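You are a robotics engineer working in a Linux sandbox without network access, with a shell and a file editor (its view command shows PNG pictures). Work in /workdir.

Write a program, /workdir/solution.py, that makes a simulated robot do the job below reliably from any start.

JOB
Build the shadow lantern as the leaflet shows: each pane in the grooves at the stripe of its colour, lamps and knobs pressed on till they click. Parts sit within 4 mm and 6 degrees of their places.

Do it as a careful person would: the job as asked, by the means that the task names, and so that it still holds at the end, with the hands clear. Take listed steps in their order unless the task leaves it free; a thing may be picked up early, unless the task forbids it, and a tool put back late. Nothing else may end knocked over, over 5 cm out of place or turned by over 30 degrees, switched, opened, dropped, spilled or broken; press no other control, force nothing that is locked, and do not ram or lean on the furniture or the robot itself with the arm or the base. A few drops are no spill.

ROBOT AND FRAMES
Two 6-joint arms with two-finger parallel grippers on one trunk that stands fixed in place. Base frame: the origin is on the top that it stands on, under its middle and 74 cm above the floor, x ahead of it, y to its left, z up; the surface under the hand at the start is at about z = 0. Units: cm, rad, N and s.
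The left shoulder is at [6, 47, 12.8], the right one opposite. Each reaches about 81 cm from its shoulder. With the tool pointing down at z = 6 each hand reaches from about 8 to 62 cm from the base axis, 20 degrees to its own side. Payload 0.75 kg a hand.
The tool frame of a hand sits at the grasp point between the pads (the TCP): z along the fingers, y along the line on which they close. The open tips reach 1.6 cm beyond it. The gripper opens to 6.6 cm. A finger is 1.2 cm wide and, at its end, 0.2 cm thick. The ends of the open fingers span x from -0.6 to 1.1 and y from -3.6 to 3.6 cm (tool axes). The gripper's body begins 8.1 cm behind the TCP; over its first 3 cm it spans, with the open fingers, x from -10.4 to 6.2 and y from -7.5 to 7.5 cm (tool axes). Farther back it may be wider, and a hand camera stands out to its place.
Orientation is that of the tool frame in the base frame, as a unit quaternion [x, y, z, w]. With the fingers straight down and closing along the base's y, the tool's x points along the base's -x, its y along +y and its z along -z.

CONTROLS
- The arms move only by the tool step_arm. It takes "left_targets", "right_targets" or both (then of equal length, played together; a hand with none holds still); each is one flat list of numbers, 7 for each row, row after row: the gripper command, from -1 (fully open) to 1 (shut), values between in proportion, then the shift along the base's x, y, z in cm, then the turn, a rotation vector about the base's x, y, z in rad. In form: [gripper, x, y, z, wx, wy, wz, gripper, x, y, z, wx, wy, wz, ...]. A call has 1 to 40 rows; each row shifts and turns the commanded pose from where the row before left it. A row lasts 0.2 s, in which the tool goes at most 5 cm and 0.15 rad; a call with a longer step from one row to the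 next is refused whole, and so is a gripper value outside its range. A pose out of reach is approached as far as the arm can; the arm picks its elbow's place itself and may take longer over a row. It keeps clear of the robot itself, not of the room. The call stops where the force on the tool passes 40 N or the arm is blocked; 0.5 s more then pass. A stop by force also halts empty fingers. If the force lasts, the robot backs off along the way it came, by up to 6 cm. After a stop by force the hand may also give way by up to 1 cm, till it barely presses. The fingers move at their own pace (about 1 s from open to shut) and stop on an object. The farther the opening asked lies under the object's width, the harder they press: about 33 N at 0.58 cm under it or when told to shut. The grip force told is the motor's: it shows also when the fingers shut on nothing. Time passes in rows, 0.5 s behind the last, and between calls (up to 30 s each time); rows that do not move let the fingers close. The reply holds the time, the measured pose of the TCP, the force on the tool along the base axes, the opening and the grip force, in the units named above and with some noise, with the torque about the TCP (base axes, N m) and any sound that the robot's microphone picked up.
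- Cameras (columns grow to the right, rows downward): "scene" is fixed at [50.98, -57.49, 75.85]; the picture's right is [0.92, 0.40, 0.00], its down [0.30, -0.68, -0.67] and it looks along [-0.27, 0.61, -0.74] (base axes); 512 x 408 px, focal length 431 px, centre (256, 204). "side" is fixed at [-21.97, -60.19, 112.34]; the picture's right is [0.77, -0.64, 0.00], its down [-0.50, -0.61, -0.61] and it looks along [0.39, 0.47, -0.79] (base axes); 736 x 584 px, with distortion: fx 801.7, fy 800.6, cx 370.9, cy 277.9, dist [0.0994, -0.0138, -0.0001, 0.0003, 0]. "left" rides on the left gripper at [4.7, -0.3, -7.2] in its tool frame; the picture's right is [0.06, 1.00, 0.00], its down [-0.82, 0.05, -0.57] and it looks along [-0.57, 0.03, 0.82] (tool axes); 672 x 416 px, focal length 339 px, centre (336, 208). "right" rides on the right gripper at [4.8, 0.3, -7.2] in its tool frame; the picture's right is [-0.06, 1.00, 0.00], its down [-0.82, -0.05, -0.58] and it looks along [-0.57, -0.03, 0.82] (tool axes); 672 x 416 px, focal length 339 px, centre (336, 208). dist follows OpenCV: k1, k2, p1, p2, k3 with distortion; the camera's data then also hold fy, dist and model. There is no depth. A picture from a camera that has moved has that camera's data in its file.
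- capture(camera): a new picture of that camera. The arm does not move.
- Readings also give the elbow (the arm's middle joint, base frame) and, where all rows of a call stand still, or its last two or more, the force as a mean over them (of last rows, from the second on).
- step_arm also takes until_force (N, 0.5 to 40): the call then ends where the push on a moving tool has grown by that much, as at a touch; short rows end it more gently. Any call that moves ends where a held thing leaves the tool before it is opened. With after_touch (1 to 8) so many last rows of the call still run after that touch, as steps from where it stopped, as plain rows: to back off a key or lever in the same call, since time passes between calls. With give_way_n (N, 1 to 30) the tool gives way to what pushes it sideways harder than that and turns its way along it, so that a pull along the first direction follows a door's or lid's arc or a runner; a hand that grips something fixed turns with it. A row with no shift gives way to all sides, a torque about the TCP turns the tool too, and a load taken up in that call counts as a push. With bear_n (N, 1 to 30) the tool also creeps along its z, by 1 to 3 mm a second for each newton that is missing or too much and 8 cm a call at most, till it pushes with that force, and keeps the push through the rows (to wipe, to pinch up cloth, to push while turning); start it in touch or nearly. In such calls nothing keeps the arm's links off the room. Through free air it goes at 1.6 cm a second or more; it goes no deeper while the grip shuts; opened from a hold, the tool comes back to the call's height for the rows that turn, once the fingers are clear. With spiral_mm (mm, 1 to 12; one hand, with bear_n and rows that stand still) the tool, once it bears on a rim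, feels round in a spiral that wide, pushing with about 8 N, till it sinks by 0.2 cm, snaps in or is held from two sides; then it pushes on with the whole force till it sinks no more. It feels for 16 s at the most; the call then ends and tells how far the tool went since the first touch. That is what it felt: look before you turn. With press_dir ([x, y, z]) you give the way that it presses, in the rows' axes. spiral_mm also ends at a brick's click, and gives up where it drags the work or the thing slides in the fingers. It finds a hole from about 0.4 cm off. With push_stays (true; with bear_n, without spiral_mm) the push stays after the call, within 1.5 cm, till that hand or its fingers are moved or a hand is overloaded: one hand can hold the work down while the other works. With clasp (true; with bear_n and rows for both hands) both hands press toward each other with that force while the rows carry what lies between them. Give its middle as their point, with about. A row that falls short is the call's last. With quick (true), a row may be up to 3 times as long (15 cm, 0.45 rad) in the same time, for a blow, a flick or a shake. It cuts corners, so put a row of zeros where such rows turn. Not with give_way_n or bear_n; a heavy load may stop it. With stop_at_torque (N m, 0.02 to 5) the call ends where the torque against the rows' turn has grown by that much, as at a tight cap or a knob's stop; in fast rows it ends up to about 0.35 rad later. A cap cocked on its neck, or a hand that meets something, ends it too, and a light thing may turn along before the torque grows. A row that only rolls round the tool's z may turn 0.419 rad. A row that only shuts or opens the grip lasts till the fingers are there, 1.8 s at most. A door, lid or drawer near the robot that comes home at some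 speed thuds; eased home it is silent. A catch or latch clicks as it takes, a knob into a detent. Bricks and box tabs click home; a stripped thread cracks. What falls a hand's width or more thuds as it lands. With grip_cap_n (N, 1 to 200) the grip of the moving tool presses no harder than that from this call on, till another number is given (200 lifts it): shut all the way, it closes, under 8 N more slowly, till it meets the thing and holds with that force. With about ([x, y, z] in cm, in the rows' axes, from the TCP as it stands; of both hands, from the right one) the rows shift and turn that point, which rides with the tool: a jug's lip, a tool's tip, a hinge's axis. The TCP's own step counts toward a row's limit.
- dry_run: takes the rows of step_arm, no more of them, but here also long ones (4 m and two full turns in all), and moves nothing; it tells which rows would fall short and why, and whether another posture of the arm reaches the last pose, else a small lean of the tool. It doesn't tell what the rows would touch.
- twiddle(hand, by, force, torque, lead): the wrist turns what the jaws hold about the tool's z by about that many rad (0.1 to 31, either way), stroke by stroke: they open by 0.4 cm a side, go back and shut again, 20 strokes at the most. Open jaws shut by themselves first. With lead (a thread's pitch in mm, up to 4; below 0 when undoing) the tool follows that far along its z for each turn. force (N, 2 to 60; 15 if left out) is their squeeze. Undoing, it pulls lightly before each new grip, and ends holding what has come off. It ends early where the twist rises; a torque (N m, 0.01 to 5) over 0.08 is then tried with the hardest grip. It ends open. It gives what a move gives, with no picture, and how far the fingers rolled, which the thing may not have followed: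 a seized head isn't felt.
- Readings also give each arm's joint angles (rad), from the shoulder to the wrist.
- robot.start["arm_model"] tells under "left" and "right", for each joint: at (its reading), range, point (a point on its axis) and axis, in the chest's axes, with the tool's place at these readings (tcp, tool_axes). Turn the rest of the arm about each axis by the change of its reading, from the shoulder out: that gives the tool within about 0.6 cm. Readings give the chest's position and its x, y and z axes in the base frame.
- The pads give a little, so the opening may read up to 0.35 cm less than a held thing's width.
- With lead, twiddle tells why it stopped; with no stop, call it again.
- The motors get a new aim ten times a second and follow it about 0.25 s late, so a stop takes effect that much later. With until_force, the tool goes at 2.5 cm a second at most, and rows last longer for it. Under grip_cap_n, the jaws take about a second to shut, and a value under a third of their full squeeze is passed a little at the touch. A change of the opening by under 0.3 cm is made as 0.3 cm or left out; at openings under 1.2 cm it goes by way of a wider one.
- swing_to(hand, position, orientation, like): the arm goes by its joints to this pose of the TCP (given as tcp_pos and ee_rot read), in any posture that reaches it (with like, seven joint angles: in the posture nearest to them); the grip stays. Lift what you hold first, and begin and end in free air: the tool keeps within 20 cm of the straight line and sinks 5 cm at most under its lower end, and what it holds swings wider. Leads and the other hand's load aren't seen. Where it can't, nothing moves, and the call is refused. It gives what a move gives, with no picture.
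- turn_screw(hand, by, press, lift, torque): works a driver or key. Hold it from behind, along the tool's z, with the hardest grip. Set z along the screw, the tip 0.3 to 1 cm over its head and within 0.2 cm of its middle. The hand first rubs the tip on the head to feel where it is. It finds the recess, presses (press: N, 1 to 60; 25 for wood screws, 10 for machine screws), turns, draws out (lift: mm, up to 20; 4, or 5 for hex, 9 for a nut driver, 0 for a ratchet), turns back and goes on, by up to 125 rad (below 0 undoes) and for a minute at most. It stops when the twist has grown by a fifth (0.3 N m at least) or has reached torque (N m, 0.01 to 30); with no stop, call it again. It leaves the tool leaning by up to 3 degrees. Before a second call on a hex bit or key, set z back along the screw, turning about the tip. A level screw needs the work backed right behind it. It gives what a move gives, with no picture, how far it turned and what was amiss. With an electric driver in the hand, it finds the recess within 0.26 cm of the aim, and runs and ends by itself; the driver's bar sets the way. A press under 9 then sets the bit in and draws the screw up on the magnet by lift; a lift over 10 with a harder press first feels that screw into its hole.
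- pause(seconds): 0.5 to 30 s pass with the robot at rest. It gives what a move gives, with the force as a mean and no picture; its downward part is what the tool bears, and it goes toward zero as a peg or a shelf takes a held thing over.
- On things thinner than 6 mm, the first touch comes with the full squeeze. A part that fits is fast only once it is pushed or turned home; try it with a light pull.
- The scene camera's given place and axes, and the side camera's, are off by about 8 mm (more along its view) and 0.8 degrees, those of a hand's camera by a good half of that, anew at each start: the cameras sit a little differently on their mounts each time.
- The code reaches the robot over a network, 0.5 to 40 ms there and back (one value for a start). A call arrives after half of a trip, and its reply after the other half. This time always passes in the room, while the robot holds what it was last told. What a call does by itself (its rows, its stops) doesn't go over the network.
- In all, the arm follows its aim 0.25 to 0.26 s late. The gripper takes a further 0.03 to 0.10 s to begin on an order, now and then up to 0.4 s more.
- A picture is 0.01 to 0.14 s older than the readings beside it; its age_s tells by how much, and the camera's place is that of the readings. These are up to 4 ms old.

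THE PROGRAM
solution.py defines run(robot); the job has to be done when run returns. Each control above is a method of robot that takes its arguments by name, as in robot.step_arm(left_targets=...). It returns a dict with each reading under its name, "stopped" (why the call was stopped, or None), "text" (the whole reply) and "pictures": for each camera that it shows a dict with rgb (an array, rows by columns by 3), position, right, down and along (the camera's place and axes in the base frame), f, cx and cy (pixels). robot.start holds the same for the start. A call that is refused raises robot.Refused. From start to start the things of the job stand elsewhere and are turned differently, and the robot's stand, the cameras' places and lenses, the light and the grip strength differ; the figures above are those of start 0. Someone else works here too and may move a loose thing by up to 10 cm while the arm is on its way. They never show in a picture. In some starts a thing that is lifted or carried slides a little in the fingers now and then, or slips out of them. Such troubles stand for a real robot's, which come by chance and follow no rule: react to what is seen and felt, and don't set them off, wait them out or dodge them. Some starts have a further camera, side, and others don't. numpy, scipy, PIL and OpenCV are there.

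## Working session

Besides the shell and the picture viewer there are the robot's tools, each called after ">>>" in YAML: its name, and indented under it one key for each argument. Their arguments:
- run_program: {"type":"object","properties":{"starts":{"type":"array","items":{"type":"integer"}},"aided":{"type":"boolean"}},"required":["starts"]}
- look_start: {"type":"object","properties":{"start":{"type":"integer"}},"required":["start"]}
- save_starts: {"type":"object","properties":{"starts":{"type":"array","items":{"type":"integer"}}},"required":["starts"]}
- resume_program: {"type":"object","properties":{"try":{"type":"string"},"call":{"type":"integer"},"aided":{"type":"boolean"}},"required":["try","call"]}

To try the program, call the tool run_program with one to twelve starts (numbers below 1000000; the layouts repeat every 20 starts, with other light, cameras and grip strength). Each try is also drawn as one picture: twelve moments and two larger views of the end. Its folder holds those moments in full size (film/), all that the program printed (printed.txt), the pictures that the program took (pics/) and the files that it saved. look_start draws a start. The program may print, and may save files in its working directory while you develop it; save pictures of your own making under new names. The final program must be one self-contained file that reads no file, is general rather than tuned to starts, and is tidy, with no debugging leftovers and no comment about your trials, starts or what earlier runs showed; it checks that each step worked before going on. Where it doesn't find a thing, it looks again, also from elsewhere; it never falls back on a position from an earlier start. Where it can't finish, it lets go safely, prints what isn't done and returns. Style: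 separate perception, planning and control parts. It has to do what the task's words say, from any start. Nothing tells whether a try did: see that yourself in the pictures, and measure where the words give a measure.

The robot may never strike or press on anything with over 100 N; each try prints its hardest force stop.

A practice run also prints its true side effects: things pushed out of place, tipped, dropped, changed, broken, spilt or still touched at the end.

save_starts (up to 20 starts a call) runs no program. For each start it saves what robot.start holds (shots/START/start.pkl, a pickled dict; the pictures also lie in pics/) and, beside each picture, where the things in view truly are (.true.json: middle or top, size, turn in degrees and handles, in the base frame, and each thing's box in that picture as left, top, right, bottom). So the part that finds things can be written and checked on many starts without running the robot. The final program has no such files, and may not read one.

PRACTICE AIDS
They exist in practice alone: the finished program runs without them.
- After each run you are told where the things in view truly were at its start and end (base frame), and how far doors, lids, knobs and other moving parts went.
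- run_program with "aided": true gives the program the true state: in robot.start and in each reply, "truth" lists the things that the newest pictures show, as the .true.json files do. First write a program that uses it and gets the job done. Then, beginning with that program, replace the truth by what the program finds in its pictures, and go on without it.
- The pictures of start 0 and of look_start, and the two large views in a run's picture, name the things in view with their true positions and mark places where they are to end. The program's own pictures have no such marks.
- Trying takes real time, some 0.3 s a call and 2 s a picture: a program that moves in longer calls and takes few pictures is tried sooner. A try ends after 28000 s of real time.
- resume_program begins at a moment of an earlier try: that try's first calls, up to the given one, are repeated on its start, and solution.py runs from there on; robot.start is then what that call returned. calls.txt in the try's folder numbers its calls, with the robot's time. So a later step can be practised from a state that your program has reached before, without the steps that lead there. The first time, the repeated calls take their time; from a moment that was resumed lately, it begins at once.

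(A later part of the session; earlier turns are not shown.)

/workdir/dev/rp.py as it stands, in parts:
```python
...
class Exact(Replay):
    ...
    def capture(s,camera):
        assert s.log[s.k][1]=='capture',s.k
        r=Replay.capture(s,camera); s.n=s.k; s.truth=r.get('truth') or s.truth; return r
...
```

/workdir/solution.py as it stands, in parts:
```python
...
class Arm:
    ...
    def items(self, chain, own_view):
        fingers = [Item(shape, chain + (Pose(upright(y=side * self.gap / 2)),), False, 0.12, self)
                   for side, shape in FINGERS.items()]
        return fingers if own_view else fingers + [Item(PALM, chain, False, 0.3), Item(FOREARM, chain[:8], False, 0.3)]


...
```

```bash
cd /workdir && cat src/l_job.py src/i_drive.py
```

```text
# ======================================================================================
# The job: the leaflet's steps, and what to do after a setback
# ======================================================================================

ATTEMPTS = 6


def persist(step, recover, failure):
    """Tries a step, and again after a recovery whenever there is a setback."""
    for attempt in range(ATTEMPTS):
        try:
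            if attempt:
                recover()
            return step()
        except Setback as setback:
            print(f"Setback: {setback}.")
            print("!!", setback, "call", CALLS())  # DBG
    raise Setback(failure)


class Builder(Fitter):
    """Works through the leaflet."""

    def __init__(self, robot):
        super().__init__(robot)
        self.plan, self.seated, self.memory = None, [], None

    def agenda(self):
        """The seats in the leaflet's order; within a step, the far ones first."""
        base = self.scene.base.T
        return [task for step in LEAFLET for task in
                sorted(step, key=lambda task: -np.linalg.norm((base @ task[1])[:3, 3] - SHOULDERS[task[0].hand]))]

    def unseated(self, kind):
        return [thing for thing in self.scene.things if thing.kind is kind and thing not in self.seated]

    def fetch(self, kind, seat):
        """Takes up a part for a seat; one that sits amiss on the base goes before those in store."""
        self.plan, parts = None, self.unseated(kind)
        if not parts:
            raise Setback(f"no {kind.name} has been found")
        self.plan = plan_move(self.scene, [part for part in parts if part.mounted] or parts, seat)
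        print(kind.name, self.plan.arm.hand, "tilt %.0f cost %.1f" % (np.degrees(np.arccos(-self.plan.pinch[2, 2])), self.plan.cost), seat[:3, 3])  # DBG
        self.make_room(self.plan)
        self.take(self.plan)

    def install(self, kind, seat):
        self.memory = self.scene.belief.remember()
        if not (self.plan and (self.plan.part.held or self.plan.fulfilled)):
            self.fetch(kind, seat)
        if self.plan.part.held:
            self.seat(self.plan)
        self.confirm(self.plan)
        self.seated.append(self.plan.part)
        self.plan = None

    def note_fall(self, plan):
        """Enters a part that has left the fingers where it most likely came down."""
        scene, part = self.scene, plan.part
        place, doubt = part.middle * (1, 1, 0), 0.6 * part.unrest
        if np.linalg.norm((part.T - plan.origin)[:2, 3]) < 2:
            scene.put(part, plan.origin, doubt)
        elif np.linalg.norm((part.T - mouth(scene, plan))[:2, 3]) < 2:
            scene.put(part, plan.seat, doubt * (0.4, 0.4, 1.5, 0.5, 0.5, 1), scene.base)
        else:
            scene.put(part, upright(*place[:2], TRAY / 2, yaw_of(part.T)), doubt)

    def rise(self, plan):
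        """Draws the working hand out of whatever it is at, with the part if it still holds that."""
        scene, arm, part = self.scene, plan.arm, plan.part
        self.drives[arm].relax()
        if part.held and not self.gripping(plan):
            self.note_fall(plan)
        if part.held:
            rise = part.kind.clear - part.kind.entry + self.depth(plan) - 0.4
            near = np.linalg.norm((part.T - mouth(scene, plan))[:2, 3]) < 3
            rise = max(rise if near else plan.origin[2, 3] + plan.lift - part.T[2, 3], 0.5)
            inward = -heading(bearing(arm, part.middle))
            ways = (shifted(arm.pose(), rise * (UP + share * inward)) for share in (0, 0.3, 0.8))
            self.drives[arm].line(arm.pose(self.reach(arm, *ways)), pace=0.7, free=False)
        elif Space(scene, arm).clearance(arm.q) < ROOM:
            self.drives[arm].fingers(max(arm.gap, part.kind.release))
            self.back_off(arm)

    def put_back(self, plan):
        """Sets the held part down where it was taken."""
        arm, drive, part = plan.arm, self.drives[plan.arm], plan.part
        places = [plan.origin @ inverse(grip) for grip in (part.on_parent, plan.grip)]
        tool = arm.pose(self.reach(arm, *places))
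        self.go(arm, self.reach(arm, shifted(tool, (plan.lift + 1) * UP)))
        for rise in np.arange(plan.lift, -0.6, -0.3):
            drive.line(shifted(tool, rise * UP), pace=0.5, free=False, slack=False)
            if arm.pose()[2, 3] > tool[2, 3] + rise + 0.35:
                break
        self.let_go(plan)
        self.scene.put(part, plan.origin, spread(0.25, 0.1, 1, 3))
        self.back_off(arm)

    def track_down(self, thing, arms):
        """Makes sure where a thing is, at its known place or elsewhere; says whether it was found."""
        found = self.inspect(arms[:1], thing)
        if thing.mounted and not (found and thing.sits_right):
            views = (view for view in CLOSE_VIEWS if self.face(arms[0], thing.middle, [view]))
            shots = [self.scene.photograph(arms[0]) for _ in itertools.islice(views, 2)]
            found |= self.scene.regain(thing, shots)
        found = found or self.seek(thing, arms)
        self.rest(arms[0])
        return found

    def regroup(self, kind):
        """After a setback: draws the arms back and makes sure of the base and of the part."""
        scene, plan = self.scene, self.plan
        if plan:
            self.rise(plan)
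        free = [arm for arm in self.nearer_first(scene.base) if not scene.on(arm)]
        for arm in sorted(self.drives, key=lambda arm: plan is not None and arm is plan.arm):
            self.rest(arm)
        for arm in free:
            self.drives[arm].fingers(OPEN)
        scene.belief.recall(self.memory)
        for arm in self.drives:
            arm.wander(3)
        if not self.track_down(scene.base, free):
            raise Setback("the base is nowhere to be seen")
        if plan and plan.part.held:
            scene.belief.loosen(plan.part.pose, SLIDE)
            self.look(plan, [plan.arm], [plan.part])
            if not (kind in LOOSE and plan.askew):
                return
            self.put_back(plan)
        parts = [plan.part] if plan else self.unseated(kind)
        for thing in [part.parent for part in parts if part.parent and not part.mounted][:1] + parts:
            if not self.track_down(thing, self.nearer_first(thing)):
                if thing.kind not in LOOSE or thing.mounted:
                    raise Setback(f"the {thing.kind.name} is nowhere to be seen")
                scene.forget(thing)
                self.plan = None
        for arm in filter(self.missing, self.drives):
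            self.scan(arm)
            self.rest(arm)

    def release(self):
        if self.plan:
            self.rise(self.plan)
            if self.plan.part.held:
                self.put_back(self.plan)

    def stand_down(self):
        """Lets go of what is still held and takes the hands clear."""
        for step in [self.release, *(partial(self.rest, arm) for arm in self.drives)] * 2:
            try:
                step()
            except Setback as setback:
                print(f"Setback: {setback}.")

    def build(self):
        try:
            persist(self.survey, self.stand_down, "the kit could not be surveyed")
            for kind, seat in self.agenda():
                persist(partial(self.install, kind, seat), partial(self.regroup, kind),
                        f"the {kind.name} could not be seated")
        except Setback as setback:
            left = [kind.name for step in LEAFLET for kind, _ in step]
            for part in self.seated:
                left.remove(part.kind.name)
            print(f"Not finished: {setback}. Still to be seated: {', '.join(left)}.")
        else:
            print("The lantern is built.")
        self.stand_down()


def run(robot):
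    Builder(robot).build()


# ======================================================================================
# Control 1: moving soft, sticky joints
# ======================================================================================

class Setback(Exception):
    """A step did not go as planned; it may be tried again."""


def eased(count):
    return (1 - np.cos(np.pi * np.arange(1, count + 1) / count)) / 2


class Drive:
    """Commands one arm. A joint rests at its command less a sag and less a drag against its last motion."""

    SAG = np.array([0, -11, -7, 0, -1, 0]) * 1e-3
    DRAG = np.array([2.5, 10, 7, 3.5, 3, 3.5]) * 1e-3
    SCATTER = np.array([1.5, 2, 2.5, 2.5, 3, 3]) * 1e-3
    DRIFT = np.array([0.006, 0.018, 0.012, 0.008, 0.01, 0.01])   # of the sag, with the arm's travel
    STIFFNESS = np.array([100, 265, 290, 55, 110, 20]) * 100.0   # N cm / rad

    def __init__(self, robot, arm, arms):
        self.robot, self.arm, self.arms, self.hand = robot, arm, arms, arm.hand
        self.sag, self.drag = self.SAG.copy(), self.DRAG.copy()
        self.doubt = np.tile(np.diag([0.006, 0.003]) ** 2, (6, 1, 1))
        self.aim, self.adrift = forward(self.hand, arm.q + self.sag), True
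        self.grip, self.sounds, self.lesson = -1.0, [], None

    def send(self, commands):
        """Plays joint commands, one for each row."""
        for first in range(0, len(commands), 40):
            rows, aims = [], [self.aim] + [forward(self.hand, c) for c in commands[first:first + 40]]
            for a, b in zip(aims, aims[1:]):
                rows += [self.grip, *(b[:3, 3] - a[:3, 3]), *rotvec(b[:3, :3] @ a[:3, :3].T)]
            self._step(rows)
            self.aim = aims[-1]

    def _step(self, rows, **options):
        self._call(self.robot.step_arm, **{self.hand + "_targets": [float(x) for x in rows]}, **options)

    def _call(self, control, **arguments):
        try:
            reply = control(**arguments)
        except self.robot.Refused as refusal:
            raise Setback(f"a move of the {self.hand} arm was refused ({refusal})") from refusal
        for arm in self.arms:
            arm.read(reply)
        self.sounds += [line for line in reply["text"].splitlines() if line.startswith("heard")]
        if extra(reply): print("      text", extra(reply))  # DBG
        if reply["stopped"] or "out of reach" in reply["text"]:
            self.aim, self.adrift = forward(self.hand, self.arm.q), True
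            raise Setback(f"the {self.hand} arm was stopped ({reply['stopped']})")

    def _anchor(self):
        """Rows only add to the robot's own aim, so where that is not known, it is set outright to where the arm is."""
        self.adrift, aim = False, forward(self.hand, self.arm.q + self.sag)
        self._call(self.robot.swing_to, hand=self.hand, position=aim[:3, 3].tolist(),
                   orientation=Rotation.from_matrix(aim[:3, :3]).as_quat().tolist(), like=list(self.arm.angles))
        self.aim = aim

    def _play(self, legs, free, slack=True):
        """Plays legs of postures. A free move touches nothing; with slack it ends with the joints unloaded."""
        start = last = self.arm.q
        commands, ways = [], np.zeros(6)
        for leg in legs:
            steps = np.diff([last, *leg], axis=0)
            for posture, step in zip(leg, steps):
                ways = np.where(np.abs(steps).sum(0) > 0.0015, np.sign(step), ways)
                commands.append(posture + self.sag + self.drag * ways)
            last = leg[-1]
        self.send(commands + commands[-1:] + [last + self.sag] * slack)
        self.lesson = last - self.arm.q, ways, np.abs(last - start).max()
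        if free and not self.adrift:
            self.learn()

    def learn(self):
        """A Kalman update of each joint's sag and drag by how far the last move fell short."""
        shortfall, ways, travel = self.lesson
        self.doubt[:, 0, 0] += (0.0009 + self.DRIFT * travel) ** 2
        self.doubt[:, 1, 1] += (0.0002 + 0.001 * travel) ** 2
        slope = np.c_[np.ones(6), ways]
        link = np.einsum("jab,jb->ja", self.doubt, slope)
        gain = link / ((link * slope).sum(1) + self.SCATTER ** 2 + (self.drag * (ways == 0)) ** 2)[:, None]
        self.sag += gain[:, 0] * shortfall
        self.drag = np.clip(self.drag + gain[:, 1] * shortfall, 0.001, 0.018)
        self.doubt -= gain[:, :, None] * link[:, None]

    def follow(self, path, pace=3.5):
        """Goes from posture to posture through free air, at most pace cm a row."""
        if self.adrift:
            self._anchor()
        self._play([a + eased(int(1.5 * stride(self.hand, a, b) / pace) + 2)[:, None] * (b - a)
                    for a, b in zip([self.arm.q, *path], path)], True)

    def line(self, *poses, pace=1.0, free=True, slack=True):
        """Takes the tool straight from pose to pose."""
        legs = []
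        for a, b in zip([self.arm.pose(), *poses], poses):
            twist = twist_between(a, b)
            count = int(1.5 * max(np.linalg.norm(twist[:3]), 20 * np.linalg.norm(twist[3:])) / pace) + 2
            legs.append([self.arm.joints_for(nudged(a, twist * share), LEEWAY) for share in eased(count)])
            if any(q is None for q in legs[-1]):
                raise Setback(f"a straight move is beyond the {self.hand} arm's reach")
        self._play(legs, free, slack)

    def push(self, posture, point, force):
        """Bears down at a point on the tool, with each joint commanded just so far that it keeps the posture."""
        torques = -force * jacobian(self.hand, posture, point)[2]
        self._ramp(posture + self.sag + torques / self.STIFFNESS)

    def relax(self):
        self._ramp(self.arm.q + self.sag)

    def _ramp(self, command):
        start = backward(self.hand, self.aim)
        self.send([*(start + eased(4)[:, None] * (command - start)), command])

    def fingers(self, gap, squeeze=200):
        self.grip = float(np.clip(1 - 2 * gap / OPEN, -1, 1))
        self._step([self.grip, 0, 0, 0, 0, 0, 0], grip_cap_n=squeeze)
```

```bash
cd /workdir && sed -n '540,690p' runs/038_start711/calls.txt | tr '\n' ';' ; echo; ls runs/038_start711/pics | grep png | awk -F_ '$1>520 && $1<700' | tr '\n' ' '; cat dev/t10.py; cat mont.py dev/mont.py 2>/dev/null | head -40
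```

```text
540 1099.0 s step_arm;541 1101.1 s step_arm;542 1102.2 s step_arm;543 1104.2 s step_arm;544 1104.2 s capture;545 1110.2 s step_arm;546 1110.2 s capture;547 1112.6 s step_arm;548 1112.6 s capture;549 1115.9 s step_arm;550 1115.9 s capture;551 1124.0 s step_arm;552 1124.1 s capture;553 1127.3 s step_arm;554 1128.7 s step_arm;555 1130.0 s step_arm;556 1130.0 s capture;557 1130.0 s capture;558 1132.0 s step_arm;559 1133.5 s step_arm;560 1134.8 s step_arm;561 1136.4 s step_arm;562 1137.3 s step_arm;563 1139.4 s step_arm;564 1141.5 s step_arm;565 1141.5 s capture;566 1141.6 s capture;567 1156.0 s step_arm;568 1160.0 s step_arm;569 1160.7 s step_arm;570 1160.7 s capture;571 1163.4 s step_arm;572 1164.8 s step_arm;573 1166.9 s step_arm;574 1168.0 s step_arm;575 1170.3 s step_arm;576 1170.3 s capture;577 1176.1 s step_arm;578 1176.1 s capture;579 1177.7 s step_arm;580 1177.7 s capture;581 1180.8 s step_arm;582 1180.8 s capture;583 1190.0 s step_arm;584 1190.9 s step_arm;585 1190.9 s capture;586 1193.2 s step_arm;587 1195.2 s step_arm;588 1197.1 s step_arm;589 1198.4 s step_arm;590 1199.7 s step_arm;591 1200.8 s step_arm;592 1202.2 s step_arm;593 1203.5 s step_arm;594 1205.0 s step_arm;595 1206.5 s step_arm;596 1208.0 s step_arm;597 1209.6 s step_arm;598 1211.1 s step_arm;599 1212.6 s step_arm;600 1213.5 s step_arm;601 1215.7 s step_arm;602 1217.8 s step_arm;603 1217.8 s capture;604 1217.8 s capture;605 1230.6 s step_arm;606 1232.5 s step_arm;607 1237.2 s step_arm;608 1238.2 s step_arm;609 1238.2 s capture;610 1240.6 s step_arm;611 1241.9 s step_arm;612 1244.3 s step_arm;613 1245.5 s step_arm;614 1247.8 s step_arm;615 1247.8 s capture;616 1254.2 s step_arm;617 1254.2 s capture;618 1255.7 s step_arm;619 1255.7 s capture;620 1264.6 s step_arm;621 1266.3 s step_arm;622 1266.3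 s capture;623 1275.4 s step_arm;624 1277.5 s step_arm;625 1277.5 s capture;626 1279.4 s step_arm;627 1281.3 s step_arm;628 1282.7 s step_arm;629 1283.8 s step_arm;630 1284.9 s step_arm;631 1286.2 s step_arm;632 1287.5 s step_arm;633 1288.9 s step_arm;634 1290.2 s step_arm;635 1291.7 s step_arm;636 1293.2 s step_arm;637 1294.8 s step_arm;638 1296.3 s step_arm;639 1297.8 s step_arm;640 1298.7 s step_arm;641 1300.9 s step_arm;642 1303.2 s step_arm;643 1303.2 s capture;644 1303.2 s capture;645 1326.2 s step_arm;646 1331.2 s step_arm;647 1331.9 s step_arm;648 1331.9 s capture;649 1334.5 s step_arm;650 1336.0 s step_arm;651 1338.3 s step_arm;652 1339.2 s step_arm;653 1341.5 s step_arm;654 1341.5 s capture;655 1350.0 s step_arm;656 1350.0 s capture;657 1351.8 s step_arm;658 1351.8 s capture;659 1355.1 s step_arm;660 1355.1 s capture;661 1364.2 s step_arm;662 1365.0 s step_arm;663 1365.0 s capture;664 1374.7 s step_arm;665 1376.4 s step_arm;666 1376.4 s capture;667 1378.7 s step_arm;668 1380.6 s step_arm;669 1382.1 s step_arm;670 1383.2 s step_arm;671 1384.6 s step_arm;672 1385.9 s step_arm;673 1387.2 s step_arm;674 1388.7 s step_arm;675 1390.2 s step_arm;676 1391.8 s step_arm;677 1393.3 s step_arm;678 1394.8 s step_arm;679 1396.3 s step_arm;680 1397.8 s step_arm;681 1399.5 s step_arm;682 1401.0 s step_arm;683 1403.3 s step_arm;684 1406.7 s step_arm;685 1407.5 s swing_to;686 1411.0 s step_arm;687 1411.7 s step_arm;688 1414.6 s step_arm;689 1414.6 s capture;690 1426.5 s step_arm;
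536_left.png 537_right.png 542_right.png 548_left.png 550_right.png 552_right.png 554_left.png 556_left.png 561_left.png 562_right.png 580_left.png 581_right.png 583_right.png 588_left.png 593_right.png 595_left.png 597_left.png 599_right.png 602_right.png 606_left.png 607_right.png 615_left.png 616_right.png 620_left.png 626_right.png 628_left.png 630_left.png 632_right.png 636_right.png 654_left.png 655_right.png 660_left.png 666_right.png 669_left.png 671_left.png 674_right.png 677_right.png 695_left.png 696_right.png # t10.py RUN call... : exact replay, drawing the fit of the sighting that ends at each of these calls
exec(open('/workdir/dev/rp.py').read().split("if __name__")[0])
run_=sys.argv[1]; calls=[int(c) for c in sys.argv[2:]]; ims=[]
class Done(BaseException): pass
_study=Scene.study
def study(self,shots,subjects,method=Fit):
    def draw(tag):
        part=job.plan.part; self.stage(shots,[part])
        for s in shots:
            s.freeze(); cs=[c for c in contours_of([s])]
            for c in cs: c.match(1.5)
            p=s.project(part.middle); h=min(200,s.focal*9/np.linalg.norm(part.middle-s.T[:3,3]))
            im=overlay(s,cs,3,(p[0]-h,p[1]-h,p[0]+h,p[1]+h)); k=620/max(im.shape[:2]); im=cv2.resize(im,None,fx=k,fy=k,interpolation=cv2.INTER_AREA)
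            im=np.pad(im,((0,620-im.shape[0]),(0,620-im.shape[1]),(0,0))); cv2.putText(im,f'{robot.n} {s.arm.hand} {tag}',(5,18),0,.6,(255,255,255),2); ims.append(im)
    if robot.n in calls: draw('before')
    r=_study(self,shots,subjects,method)
    if robot.n in calls: draw('after')
    if robot.n>=calls[-1]: raise Done
    return r
Scene.study=study
robot=Exact(run_); _ROBOT[:]=[robot]
job=(Faulty if 'FAULT' in open(f'runs/{run_}/out.txt').read() else Builder)(robot)
try:
    with contextlib.redirect_stdout(io.StringIO()): job.build()
except Done: pass
mont(ims,'v/a.png',2)
import sys,cv2,numpy as np
def mont(files,out,cols,scale=1.0,crop=None):
    ims=[]
    for f in files:
        im=cv2.imread(f) if isinstance(f,str) else f
        if crop: im=im[crop[1]:crop[3],crop[0]:crop[2]]
        if scale!=1: im=cv2.resize(im,None,fx=scale,fy=scale,interpolation=cv2.INTER_CUBIC if scale>1 else cv2.INTER_AREA)
        im=im.copy()
        if isinstance(f,str): cv2.putText(im,f[-28:],(3,12),0,0.4,(0,255,0),1)
        ims.append(im)
    h=max(i.shape[0] for i in ims);w=max(i.shape[1] for i in ims)
    rows=(len(ims)+cols-1)//cols
    M=np.zeros((rows*h,cols*w,3),np.uint8)
    for k,i in enumerate(ims):
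        M[k//cols*h:k//cols*h+i.shape[0],k%cols*w:k%cols*w+i.shape[1]]=i
    cv2.imwrite(out,M)
if __name__=='__main__':
    mont(sys.argv[4:],sys.argv[1],int(sys.argv[2]),float(sys.argv[3]))
```

```bash
cd /workdir && R=runs/038_start711/pics; ls $R | grep png | awk -F_ '$1>=654 && $1<=720' | tr '\n' ' '; python3 mont.py v/a.png 2 1 $R/669_left.png $R/671_left.png $R/674_right.png $R/677_right.png $R/695_left.png $R/696_right.png 2>&1 || python3 dev/mont.py v/a.png 2 1 $R/669_left.png $R/671_left.png $R/674_right.png $R/677_right.png $R/695_left.png $R/696_right.png; cat src/c_parts.py
```

```text
654_left.png 655_right.png 660_left.png 666_right.png 669_left.png 671_left.png 674_right.png 677_right.png 695_left.png 696_right.png 701_left.png 707_right.png 709_left.png 711_left.png 713_right.png 716_right.png 719_right.png 

# ======================================================================================
# Perception 2: the kit and the gripper
# ======================================================================================

DECK = 2.4     # the height of the base's top
CORNER = 4.91  # from the base's middle to a post's axis, along x and along y
CORNERS = [(x * CORNER, y * CORNER) for x, y in itertools.product((1, -1), repeat=2)]


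def base_shape():
    """The plinth with its stripes, its sockets for the posts and the spindle, and its lamp holders."""
    shape = Shape(glossy=True)
    shape.box((-7, -7, 0.18), (7, 7, DECK), DARK, step=0.3)
    for side in (1, -1):
        shape.flat_patch(side * 6.18, 0, DECK, 0.58, 3.65, YELLOW)
        shape.flat_patch(0, side * 6.18, DECK, 3.65, 0.58, RED)
        shape.turned([(0.73, DECK), (0.73, 2.78)], BRIGHT, side * 1.76)
        shape.turned([(0.29, 2.78), (0.29, 3.8)], None, side * 1.76)
    for x, y in CORNERS:
        shape.flat_patch(x, y, DECK, 0.92, 0.92, DARK)
    shape.spot(0, 0, DECK, 0.6, DARK)
    return shape.done()


def lamp_shape():
    shape = Shape()
    shape.turned([(0.725, 0), (0.69, 2.55), (0.57, 2.76)], BRIGHT)
    shape.ring(0, 0, 1.34, 0.725, (1, 0), (1, 0), YELLOW, UP)
    return shape.done()


def wheel_shape():
    """An open ring, and the hub with its bore."""
    shape = Shape()
    shape.turned([(2.81, 0), (2.81, 1.01)], YELLOW, opaque=False)
    shape.turned([(2.81, 0), (2.81, 0.85)], None)
    shape.ring(0, 0, 1.01, 2.81, (1, 0), (0, -1), ANY, -UP)
    for radius in (0.7, 0.31):
        shape.spot(0, 0, 1.13, radius, ANY)
    return shape.done()


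def drum_shape():
    shape = Shape()
    shape.turned([(2.92, 0), (2.92, 6.4)], ANY)
    for low in (0.42, 5.61):
        shape.band(low, low + 0.38, 2.92, RED)
    shape.turned([(0.8, 6.4), (0.8, 7.0)], ANY)
    shape.spot(0, 0, 7.0, 0.3, DARK)
    return shape.done()


def spindle_shape():
    shape = Shape()
    shape.turned([(0.48, 0), (0.6, 0.12), (0.6, 10.56)], ANY)
    shape.turned([(0.25, 10.56), (0.25, 12.68), (0.15, 12.85)], ANY)
    return shape.done()


def post_shape():
    """A square bar with a groove in each face and a pin on top."""
    shape, half, top = Shape(glossy=True), 0.877, 12.68
    shape.box((-half, -half, 0), (half, half, top), RED)
    for k, side in itertools.product(range(4), (1, -1)):
        out, across = heading(k * np.pi / 2), side * heading((k + 1) * np.pi / 2)
        foot = half * out + 0.225 * across
        shape.line(foot + 1.9 * UP, foot + top * UP, out, out, BRIGHT, across, 0.4)
    shape.turned([(0.3, top), (0.3, 14.52), (0.1, 14.85)], ANY)
    return shape.done()


def pane_shape(kind, print_kind):
    """A plate with five-petalled blossoms printed on both faces."""
    shape, skin, height = Shape(), 0.145, 10.72
    shape.box((-skin, -4.35, 0), (skin, 4.35, height), kind)
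    blossoms = [(0, 0, 1, 30)] + [(2.43 * y, 3.755 * z, 0.3, 15) for y, z in itertools.product((1, -1), repeat=2)]
    for (y, z, scale, count), side in itertools.product(blossoms, (1, -1)):
        angle = np.arange(count) * 2 * np.pi / count
        off = wrapped(angle, 2 * np.pi / 5)
        radius = scale * (1.08 * np.cos(off) + np.sqrt(0.81 ** 2 - (1.08 * np.sin(off)) ** 2))
        outline = np.c_[0 * angle, radius * np.sin(angle), radius * np.cos(angle)]
        shape.patch(outline + (side * skin, y, z + height / 2), (side, 0, 0), print_kind)
    return shape.done()


def frame_shape():
    shape, outer, inner, top = Shape(glossy=True), 6.06, 3.9, 0.78
    shape.box((-outer, -outer, 0), (outer, outer, top), RED, opaque=False)
    for k in range(4):
        R = rot_z(k * np.pi / 2)
        shape.solid([R @ p for p in itertools.product((inner, outer), (-outer, outer), (0, top))])
        for z, face in ((top, UP), (0, -UP)):
            shape.line(R @ (inner, -inner, z), R @ (inner, inner, z), face, -R[:, 0], RED)
        shape.spot(*R @ (4.9, 4.9, top), 0.355, DARK)
    return shape.done()


def knob_shape():
    shape = Shape()
    shape.turned([(0.74, 0), (0.74, 0.41)], GOLD)
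    shape.turned([(0.66, 0.58), (0.85, 1.02), (0.85, 1.7), (0.58, 2.08), (0.1, 2.42)], GOLD, opaque=False)
    shape.turned([(0.78, 0.7), (0.78, 1.8), (0.2, 2.45)], None)
    return shape.done()


def block_shape(x, y, z):
    shape = Shape()
    shape.box((-x, -y, 0), (x, y, z), ANY, step=0.4)
    return shape.done()


def finger_shape(side):
    """A finger in the tool's frame, with its tip's inner face at y = 0."""
    shape = Shape()
    flip = np.array([1, side, 1])
    near, far = np.array([0.92, 0, 1.7]) * flip, np.array([-0.06, 0, 1.7]) * flip
    facing = unit((1, 0, -1.5))
    shape.line(near, far, facing, facing, DARK, -UP + side * np.array([0, 1, 0]), 0.1)
    shape.line(far, (-1.79, 0.476, -2.9) * flip, facing, facing, DARK, (0, side, 0))
    shape.line((0.92, 0.181, 1.7) * flip, (1.444, 1.31, -0.9) * flip, facing, facing, DARK, (0, -side, -1))
    shape.solid(np.array([(0.92, 0, 1.7), (-0.06, 0, 1.7), (0.92, 0.18, 1.7), (-0.06, 0.18, 1.7),
                          (2.12, 0.6, -4.2), (2.12, 2.8, -4.2), (-2.28, 0.6, -4.2), (-2.28, 2.8, -4.2)]) * flip)
    shape.box(*np.sort(np.array([(-2.4, 0.2, -7.4), (2.4, 2.9, -3.9)]) * flip, 0))
    return shape.done()


def boxes_shape(*boxes):
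    shape = Shape()
    for low, high in boxes:
        shape.box(low, high)
    return shape.done()


FINGERS = {side: finger_shape(side) for side in (1, -1)}
PALM = boxes_shape(((-2.2, -7.6, -10), (2.2, 7.6, -7.0)), ((-2.8, -2.9, -22.5), (3.2, 2.9, -10)),
                   ((2, -1.7, -9.8), (6.3, 1.7, -6.6)), ((-10.6, -2.6, -14.5), (-2.8, 2.6, -9.3)))
FOREARM = boxes_shape(((-2.8, -3.2, -33), (2.8, 3.2, 2)))
ELBOW = boxes_shape(((-8, -5.2, -8), (2.5, 5.2, 2.5)))
```

View /workdir/v/a.png

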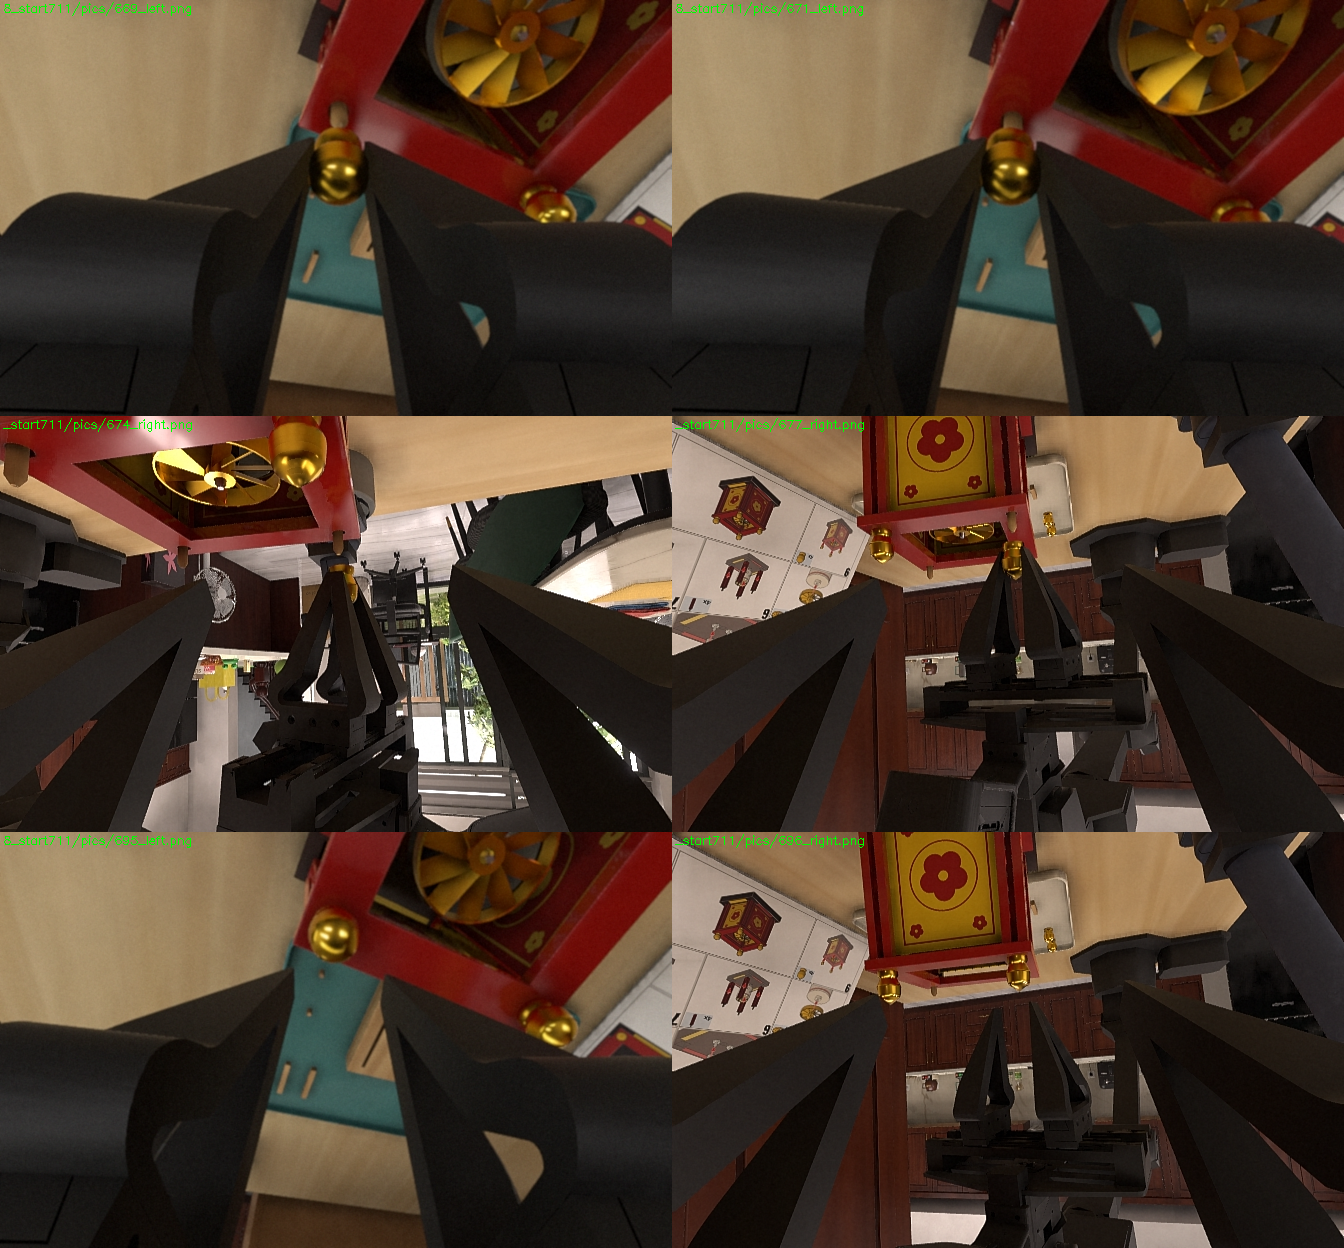

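```bash
cd /workdir && cat src/e_kit.py && cat > dev/peek.py <<'EOF'
def show(tag, r):
    print(tag, {k: v for k, v in r.items() if k not in ("pictures", "truth", "arm_model", "text")})
    print("   text:", r.get("text", "")[:900])
    for t in r.get("truth", []) or []:
        print("   ", t)
def run(robot):
    show("start", robot.start)
    for c in ("left", "right", "scene"):
        r = robot.capture(camera=c)
    show("after", r)
EOF
cp dev/peek.py solution.py
```

```text
# ======================================================================================
# The kit: how each kind of part rests, is held and is seated
# ======================================================================================

TRAY = 0.4  # the height of the trays' floors


@dataclass(eq=False)
class Kind:
    name: str
    shape: Shape
    hand: str
    period: float        # the turn that leaves it the same; 0 for a round part
    rest: float          # the height of its foot as the kit comes
    lift: float = 0      # how far it must rise to come free
    width: float = 0     # between the pads
    pinches: tuple = ()  # (x, y, z, azimuth) of the points where it may be held
    tip: float = 0       # the height of the point that finds the seat
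    entry: float = 0     # how far over its seat it first meets the rim
    clear: float = 0     # how far over its seat it may come in from the side
    perch: float = 1.1   # how far over the rim it is measured, clear of all that stands beside its way in
    squeeze: float = 200
    soft: bool = False   # it gives in the grip
    press: float = 0     # the most that its click may take, in N
    host: object = None  # the kind of part that it is set on, if not the base
    span: float = 0      # from its axis to the points that must find the seat

    @property
    def opening(self):
        return min(OPEN, self.width + 1.6)

    @property
    def release(self):
        return min(OPEN, self.width + 1.0)

    @property
    def steady(self):
        """Whether it is wide enough to be set down again safely."""
        return self.width > 2

    @property
    def wide(self):
        return self.steady or self.span > 3

    @property
    def home(self):
        """How far over its seat it may seem to stop, before any pressing, and yet be in."""
        return 0.45 if self.press else 0.3

    @property
    def lying(self):
        """Its pose on the table when it has fallen over, about its middle."""
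        return rigid(rot_y(np.pi / 2), (-self.shape.corners[:, 2].max() / 2, 0, self.width / 2))

    @property
    def lever(self):
        return abs(self.pinches[0][2] - self.tip) + self.span

    @property
    def grip_doubt(self):
        """How far it may sit from its planned place between the pads; a long part pivots more easily."""
        return np.array([0.15, 0.04, 0.15, 0.008, 0.008 + 0.003 * self.lever, 0.008])

    @property
    def gauge(self):
        """Turns a twist of the part into errors in cm that matter at its seat."""
        sway = adjoint(rigid(None, -self.tip * UP))
        return np.diag([1, 1, 0.3, 1.0, 1.0, self.span]) @ sway


BASE = Kind("base", base_shape(), "right", period=np.pi, rest=0)
LAMP = Kind("lamp", lamp_shape(), "right", period=0, rest=TRAY, lift=2.0, width=1.4,
            pinches=((0, 0, 1.6, 0),), entry=1.0, clear=2.6, press=45)
SPINDLE = Kind("spindle", spindle_shape(), "right", period=0, rest=0.7, lift=3.2, width=1.2,
               pinches=((0, 0, 9.4, 0),), entry=1.72, clear=6.2)
DRUM = Kind("drum", drum_shape(), "right", period=0, rest=TRAY, lift=2.0, width=5.8,
            pinches=((0, 0, 5.2, 0),), tip=6.4, entry=2.18, clear=9.6, squeeze=8, soft=True, host=SPINDLE)
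WHEEL = Kind("vane wheel", wheel_shape(), "right", period=0, rest=1.2, lift=2.0, width=5.6,
             pinches=((0, 0, 0.75, 0),), entry=1.4, clear=3.0, squeeze=8, host=SPINDLE)
POST = Kind("post", post_shape(), "left", period=np.pi / 2, rest=0.7, lift=3.2, width=1.76,
            pinches=((0, 0, 11.2, 0), (0, 0, 11.9, 0)), entry=1.71, clear=3.4, span=0.9)
RED_PANE = Kind("red pane", pane_shape(RED, BRIGHT), "right", period=np.pi, rest=0.7, lift=3.4, width=0.3,
                pinches=tuple((0, y, 9.6, np.pi / 2) for y in (0, 1.5, -1.5)),
                entry=10.97, clear=14.3, perch=2.9, span=4.3, host=POST)
YELLOW_PANE = replace(RED_PANE, name="yellow pane", shape=pane_shape(YELLOW, DARK))
FRAME = Kind("top frame", frame_shape(), "left", period=np.pi / 2, rest=1.15, lift=2.5, width=2.16,
             pinches=tuple((x, 0, 0.5, np.pi / 2) for x in (-4.98, 4.98)), entry=2.03, clear=3.5, span=6.9, host=POST)
KNOB = Kind("knob", knob_shape(), "left", period=0, rest=TRAY, lift=3.5, width=1.7,
            pinches=((0, 0, 1.35, 0),), entry=1.28, clear=2.7, press=45, host=POST)

# The leaflet's steps in their order: each lists kinds of parts with their seats on the base.
LEAFLET = [
    [(LAMP, upright(x, 0, 2.87)) for x in (1.76, -1.76)],
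    [(SPINDLE, upright(z=0.68))],
    [(DRUM, upright(z=5.08))],
    [(WHEEL, upright(z=12.08))],
    [(POST, upright(x, y, 0.69)) for x, y in CORNERS],
    [((YELLOW_PANE, RED_PANE)[k % 2], upright(yaw=k * np.pi / 2) @ upright(CORNER, 0, DECK)) for k in range(4)],
    [(FRAME, upright(z=13.47))],
    [(KNOB, upright(x, y, 14.22)) for x, y in CORNERS],
]


@dataclass(eq=False)
class Stand:
    """A wooden block that holds parts upright in a row of slots."""
    name: str
    shape: Shape
    hand: str
    period: float
    kinds: tuple
    slots: list
    filler: Shape  # what any of its parts looks like
    pinches, rest = (), TRAY

    def filled(self):
        whole = Shape.joined([(self.shape, np.eye(4))] + [(self.filler, slot) for slot in self.slots])
        return Kind(self.name, whole, self.hand, self.period, self.rest)


ROW = [upright(x, 0, 0.3) for x in (-7.5, -2.5, 2.5, 7.5)]
PANE_RACK = Stand("pane rack", block_shape(9, 5.4, 2.2), "right", np.pi,
                  (RED_PANE, YELLOW_PANE), ROW, pane_shape(WARM, ANY))
POST_RACK = Stand("post rack", block_shape(9.77, 1.61, 2.0), "left", np.pi, (POST,), ROW, POST.shape)
SPINDLE_BLOCK = Stand("spindle block", block_shape(1.39, 1.39, 2.05), "right", np.pi / 2,
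                      (SPINDLE,), [upright(z=0.3)], SPINDLE.shape)
```

>>> resume_program:
  try: "038_start711"
  call: 640
  aided: true

```text
start 711: the program ran to its end; ended at 1299 s after 3 calls; force stops 0; side effects: lan knob3 is still touched; lan crown does not stay where it was left; picture: runs/039_start711/film.png
truly, at the start (base frame, cm): lantern base middle [22.1, -0.6, 1.9], turned -98.0 degrees; bamboo spindle middle [36.3, -30.2, 7.2], turned -92.0 degrees; picture drum middle [27.3, -29.9, 3.9], turned -92.0 degrees; vane wheel middle [18.3, -28.7, 1.7], turned -92.0 degrees; lantern post middle [39.4, 29.5, 8.2], turned -92.0 degrees; lantern post middle [39.1, 24.5, 8.2], turned -92.0 degrees; lantern post middle [38.9, 19.5, 8.2], turned -92.0 degrees; lantern post middle [38.7, 14.5, 8.2], turned -92.0 degrees; red lantern pane middle [24.5, -18.4, 6.1], turned -92.0 degrees; yellow lantern pane middle [29.5, -18.5, 6.1], turned -92.0 degrees; red lantern pane middle [34.5, -18.6, 6.1], turned -92.0 degrees; yellow lantern pane middle [39.5, -18.8, 6.1], turned -92.0 degrees; lantern top frame middle [23.8, 18.0, 1.6], turned -92.0 degrees; little lamp middle [17.7, -14.2, 1.8], turned -92.0 degrees; little lamp middle [17.6, -18.7, 1.8], turned -92.0 degrees; gold knob middle [18.4, 31.4, 1.7], turned -92.0 degrees
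truly, at the end (base frame, cm): lantern base middle [22.1, -0.6, 1.9], turned -98.0 degrees; bamboo spindle middle [22.1, -0.6, 7.1], turned -46.0 degrees; picture drum middle [22.1, -0.6, 8.5], turned -49.0 degrees; vane wheel middle [22.1, -0.6, 12.5], turned -109.0 degrees; lantern post middle [26.2, -6.1, 8.1], turned 172.0 degrees; lantern post middle [17.9, 5.0, 8.1], turned 172.0 degrees; lantern post middle [27.6, 3.6, 8.1], turned -98.0 degrees; lantern post middle [16.4, -4.8, 8.1], turned -99.0 degrees; red lantern pane middle [26.9, -1.3, 7.8], turned -98.0 degrees; yellow lantern pane middle [22.7, 4.3, 7.8], turned -8.0 degrees; red lantern pane middle [17.2, 0.1, 7.8], turned -98.0 degrees; yellow lantern pane middle [21.4, -5.4, 7.8], turned 172.0 degrees; lantern top frame middle [21.9, -0.6, 13.9], turned -98.0 degrees; little lamp middle [22.3, 1.2, 4.2], turned -49.0 degrees; little lamp middle [21.9, -2.3, 4.2], turned -49.0 degrees; gold knob middle [18.3, 31.4, 1.7], turned -93.0 degrees
name': 'little lamp', 'centre': [21.9, -2.3, 4.2], 'size': [1.4, 1.4, 2.8], 'yaw': -49.0, 'tilt': 0, 'foot_top_z': [2.8, 5.6]}
    {'name': 'gold knob', 'centre': [18.3, 31.4, 1.7], 'size': [1.7, 1.7, 2.5], 'yaw': -93.0, 'tilt': 0, 'foot_top_z': [0.4, 2.9]}
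after {'stopped': None, 'taken': ''}
   text: taken
    {'name': 'lantern base', 'centre': [22.1, -0.6, 1.9], 'size': [14.0, 14.0, 3.8], 'yaw': -98.0, 'tilt': 0, 'foot_top_z': [0.0, 3.8]}
    {'name': 'bamboo spindle', 'centre': [22.1, -0.6, 7.1], 'size': [1.2, 1.2, 12.9], 'yaw': -46.0, 'tilt': 0, 'foot_top_z': [0.6, 13.5]}
    {'name': 'picture drum', 'centre': [22.1, -0.6, 8.5], 'size': [5.8, 5.8, 7.0], 'yaw': -49.0, 'tilt': 0, 'foot_top_z': [5.0, 12.0]}
    {'name': 'vane wheel', 'centre': [22.1, -0.6, 12.5], 'size': [5.6, 5.3, 1.0], 'yaw': -109.0, 'tilt': 0, 'foot_top_z': [12.0, 13.0]}
    {'name': 'lantern post', 'centre': [26.2, -6.1, 8.1], 'size': [1.8, 1.8, 14.9], 'yaw': 172.0, 'tilt': 0, 'foot_top_z': [0.7, 15.6]}
    {'name': 'lantern post', 'centre': [17.9, 5.0, 8.1], 'size': [1.8, 1.8, 14.9], 'yaw': 172.0, 'tilt': 1, 'foot_top_z': [0.6, 15.5]}
    {'name': 'lantern post', 'centre': [27.6, 3.6, 8.1], 'size': [1.8, 1.8, 14.9], 'yaw': -98.0, 'tilt': 1, 'foot_top_z': [0.6, 15.5]}
    {'name': 'lantern post', 'centre': [16.4, -4.8, 8.1], 'size': [1.8, 1.8, 14.9], 'yaw': -99.0, 'tilt': 1, 'foot_top_z': [0.6, 15.5]}
    {'name': 'red lantern pane', 'centre': [26.9, -1.3, 7.8], 'size': [8.7, 0.3, 10.7], 'yaw': -98.0, 'tilt': 1, 'foot_top_z': [2.4, 13.1]}
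    {'name': 'yellow lantern pane', 'centre': [22.7, 4.3, 7.8], 'size': [8.7, 0.3, 10.7], 'yaw': -8.0, 'tilt': 0, 'foot_top_z': [2.4, 13.1]}
    {'name': 'red lantern pane', 'centre': [17.2, 0.1, 7.8], 'size': [8.7, 0.3, 10.7], 'yaw': -98.0, 'tilt': 1, 'foot_top_z': [2.4, 13.1]}
    {'name': 'yellow lantern pane', 'centre': [21.4, -5.4, 7.8], 'size': [8.7, 0.3, 10.7], 'yaw': 172.0, 'tilt': 0, 'foot_top_z': [2.4, 13.1]}
    {'name': 'lantern top frame', 'centre': [21.9, -0.6, 13.9], 'size': [12.2, 12.2, 0.8], 'yaw': -98.0, 'tilt': 0, 'foot_top_z': [13.4, 14.3]}
    {'name': 'little lamp', 'centre': [22.3, 1.2, 4.2], 'size': [1.4, 1.4, 2.8], 'yaw': -49.0, 'tilt': 0, 'foot_top_z': [2.8, 5.6]}
    {'name': 'little lamp', 'centre': [21.9, -2.3, 4.2], 'size': [1.4, 1.4, 2.8], 'yaw': -49.0, 'tilt': 0, 'foot_top_z': [2.8, 5.6]}
    {'name': 'gold knob', 'centre': [18.3, 31.4, 1.7], 'size': [1.7, 1.7, 2.5], 'yaw': -93.0, 'tilt': 0, 'foot_top_z': [0.4, 2.9]}
```

```bash
cd /workdir && grep -v "^    {" runs/039_start711/printed.txt | cut -c1-1500; ls runs/039_start711/pics; R=runs/039_start711/pics; python3 mont.py v/a.png 2 1 $(ls $R/*.png | tail -3)
```

```text
start {'stopped': None, 'clock': 1298.7, 'left_tcp_pos': [16.51, -4.77, 16.32], 'left_ee_rot': [0.62, 0.783, -0.05, 0.021], 'left_ft_force': [0.3, 0.6, -1.4], 'left_mean force': [-0.11, 2.63, -1.88], 'left_ft_torque': [0.05, 0.03, -0.02], 'left_finger_gap': 2.67, 'left_finger_force': 0.0, 'left_joint angles': [1.351, 0.559, 0.0, 0.976, 0.051, 1.513, 0.012], 'left_elbow': [10.61, 26.5, 35.1], 'right_tcp_pos': [13.39, -19.01, 24.07], 'right_ee_rot': [-0.566, 0.713, 0.259, 0.323], 'right_ft_force': [-0.7, 0.3, -0.1], 'right_mean force': [-0.48, -0.1, -0.1], 'right_ft_torque': [0.0, -0.02, 0.02], 'right_finger_gap': 6.57, 'right_finger_force':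 0.0, 'right_joint angles': [1.274, -0.747, 0.0, 2.372, 0.091, 0.668, -0.113], 'right_elbow': [1.32, -62.28, 38.91], "left joints allow a turn about the tool's z of": [2.967, -2.967], 'chest position': [0.0, -0.01, 12.77], 'chest axes': [[1.0, 0.0, 0.0], [0.0, 1.0, 0.0], [0.0, 0.0, 1.0]]}
   text: clock: 1298.7
left_tcp_pos: [16.51, -4.77, 16.32]
left_ee_rot: [0.62, 0.783, -0.05, 0.021]
left_ft_force: [0.3, 0.6, -1.4]
left_mean force: [-0.11, 2.63, -1.88]
left_ft_torque: [0.05, 0.03, -0.02]
left_finger_gap: 2.67
left_finger_force: 0.0
left_joint angles: [1.351, 0.559, 0.0, 0.976, 0.051, 1.513, 0.012]
left_elbow: [10.61, 26.5, 35.1]
right_tcp_pos: [13.39, -19.01, 24.07]
right_ee_rot: [-0.566, 0.713, 0.259, 0.323]
right_ft_force: [-0.7, 0.3, -0.1]
right_mean force: [-0.48, -0.1, -0.1]
right_ft_torque: [0.0, -0.02, 0.02]
right_finger_gap: 6.57
right_finger_force: 0.0
right_joint angles: [1.274, -0.747, 0.0, 2.372, 0.091, 0.668, -0.113]
right_elbow: [1.32, -62.28, 38.91]
left joints allow a turn about the tool's z of: [2.967, -2.967]
chest position: [0.0, -0.01, 12.77]
chest axes: [[1.0, 0.0, 0.0], [0.0, 1.0, 0.0], [0.0, 0.0, 1.0]]
after {'stopped': None, 'taken': ''}
   text: taken
694_left.json
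694_left.png
695_right.json
695_right.png
696_scene.json
696_scene.png
```

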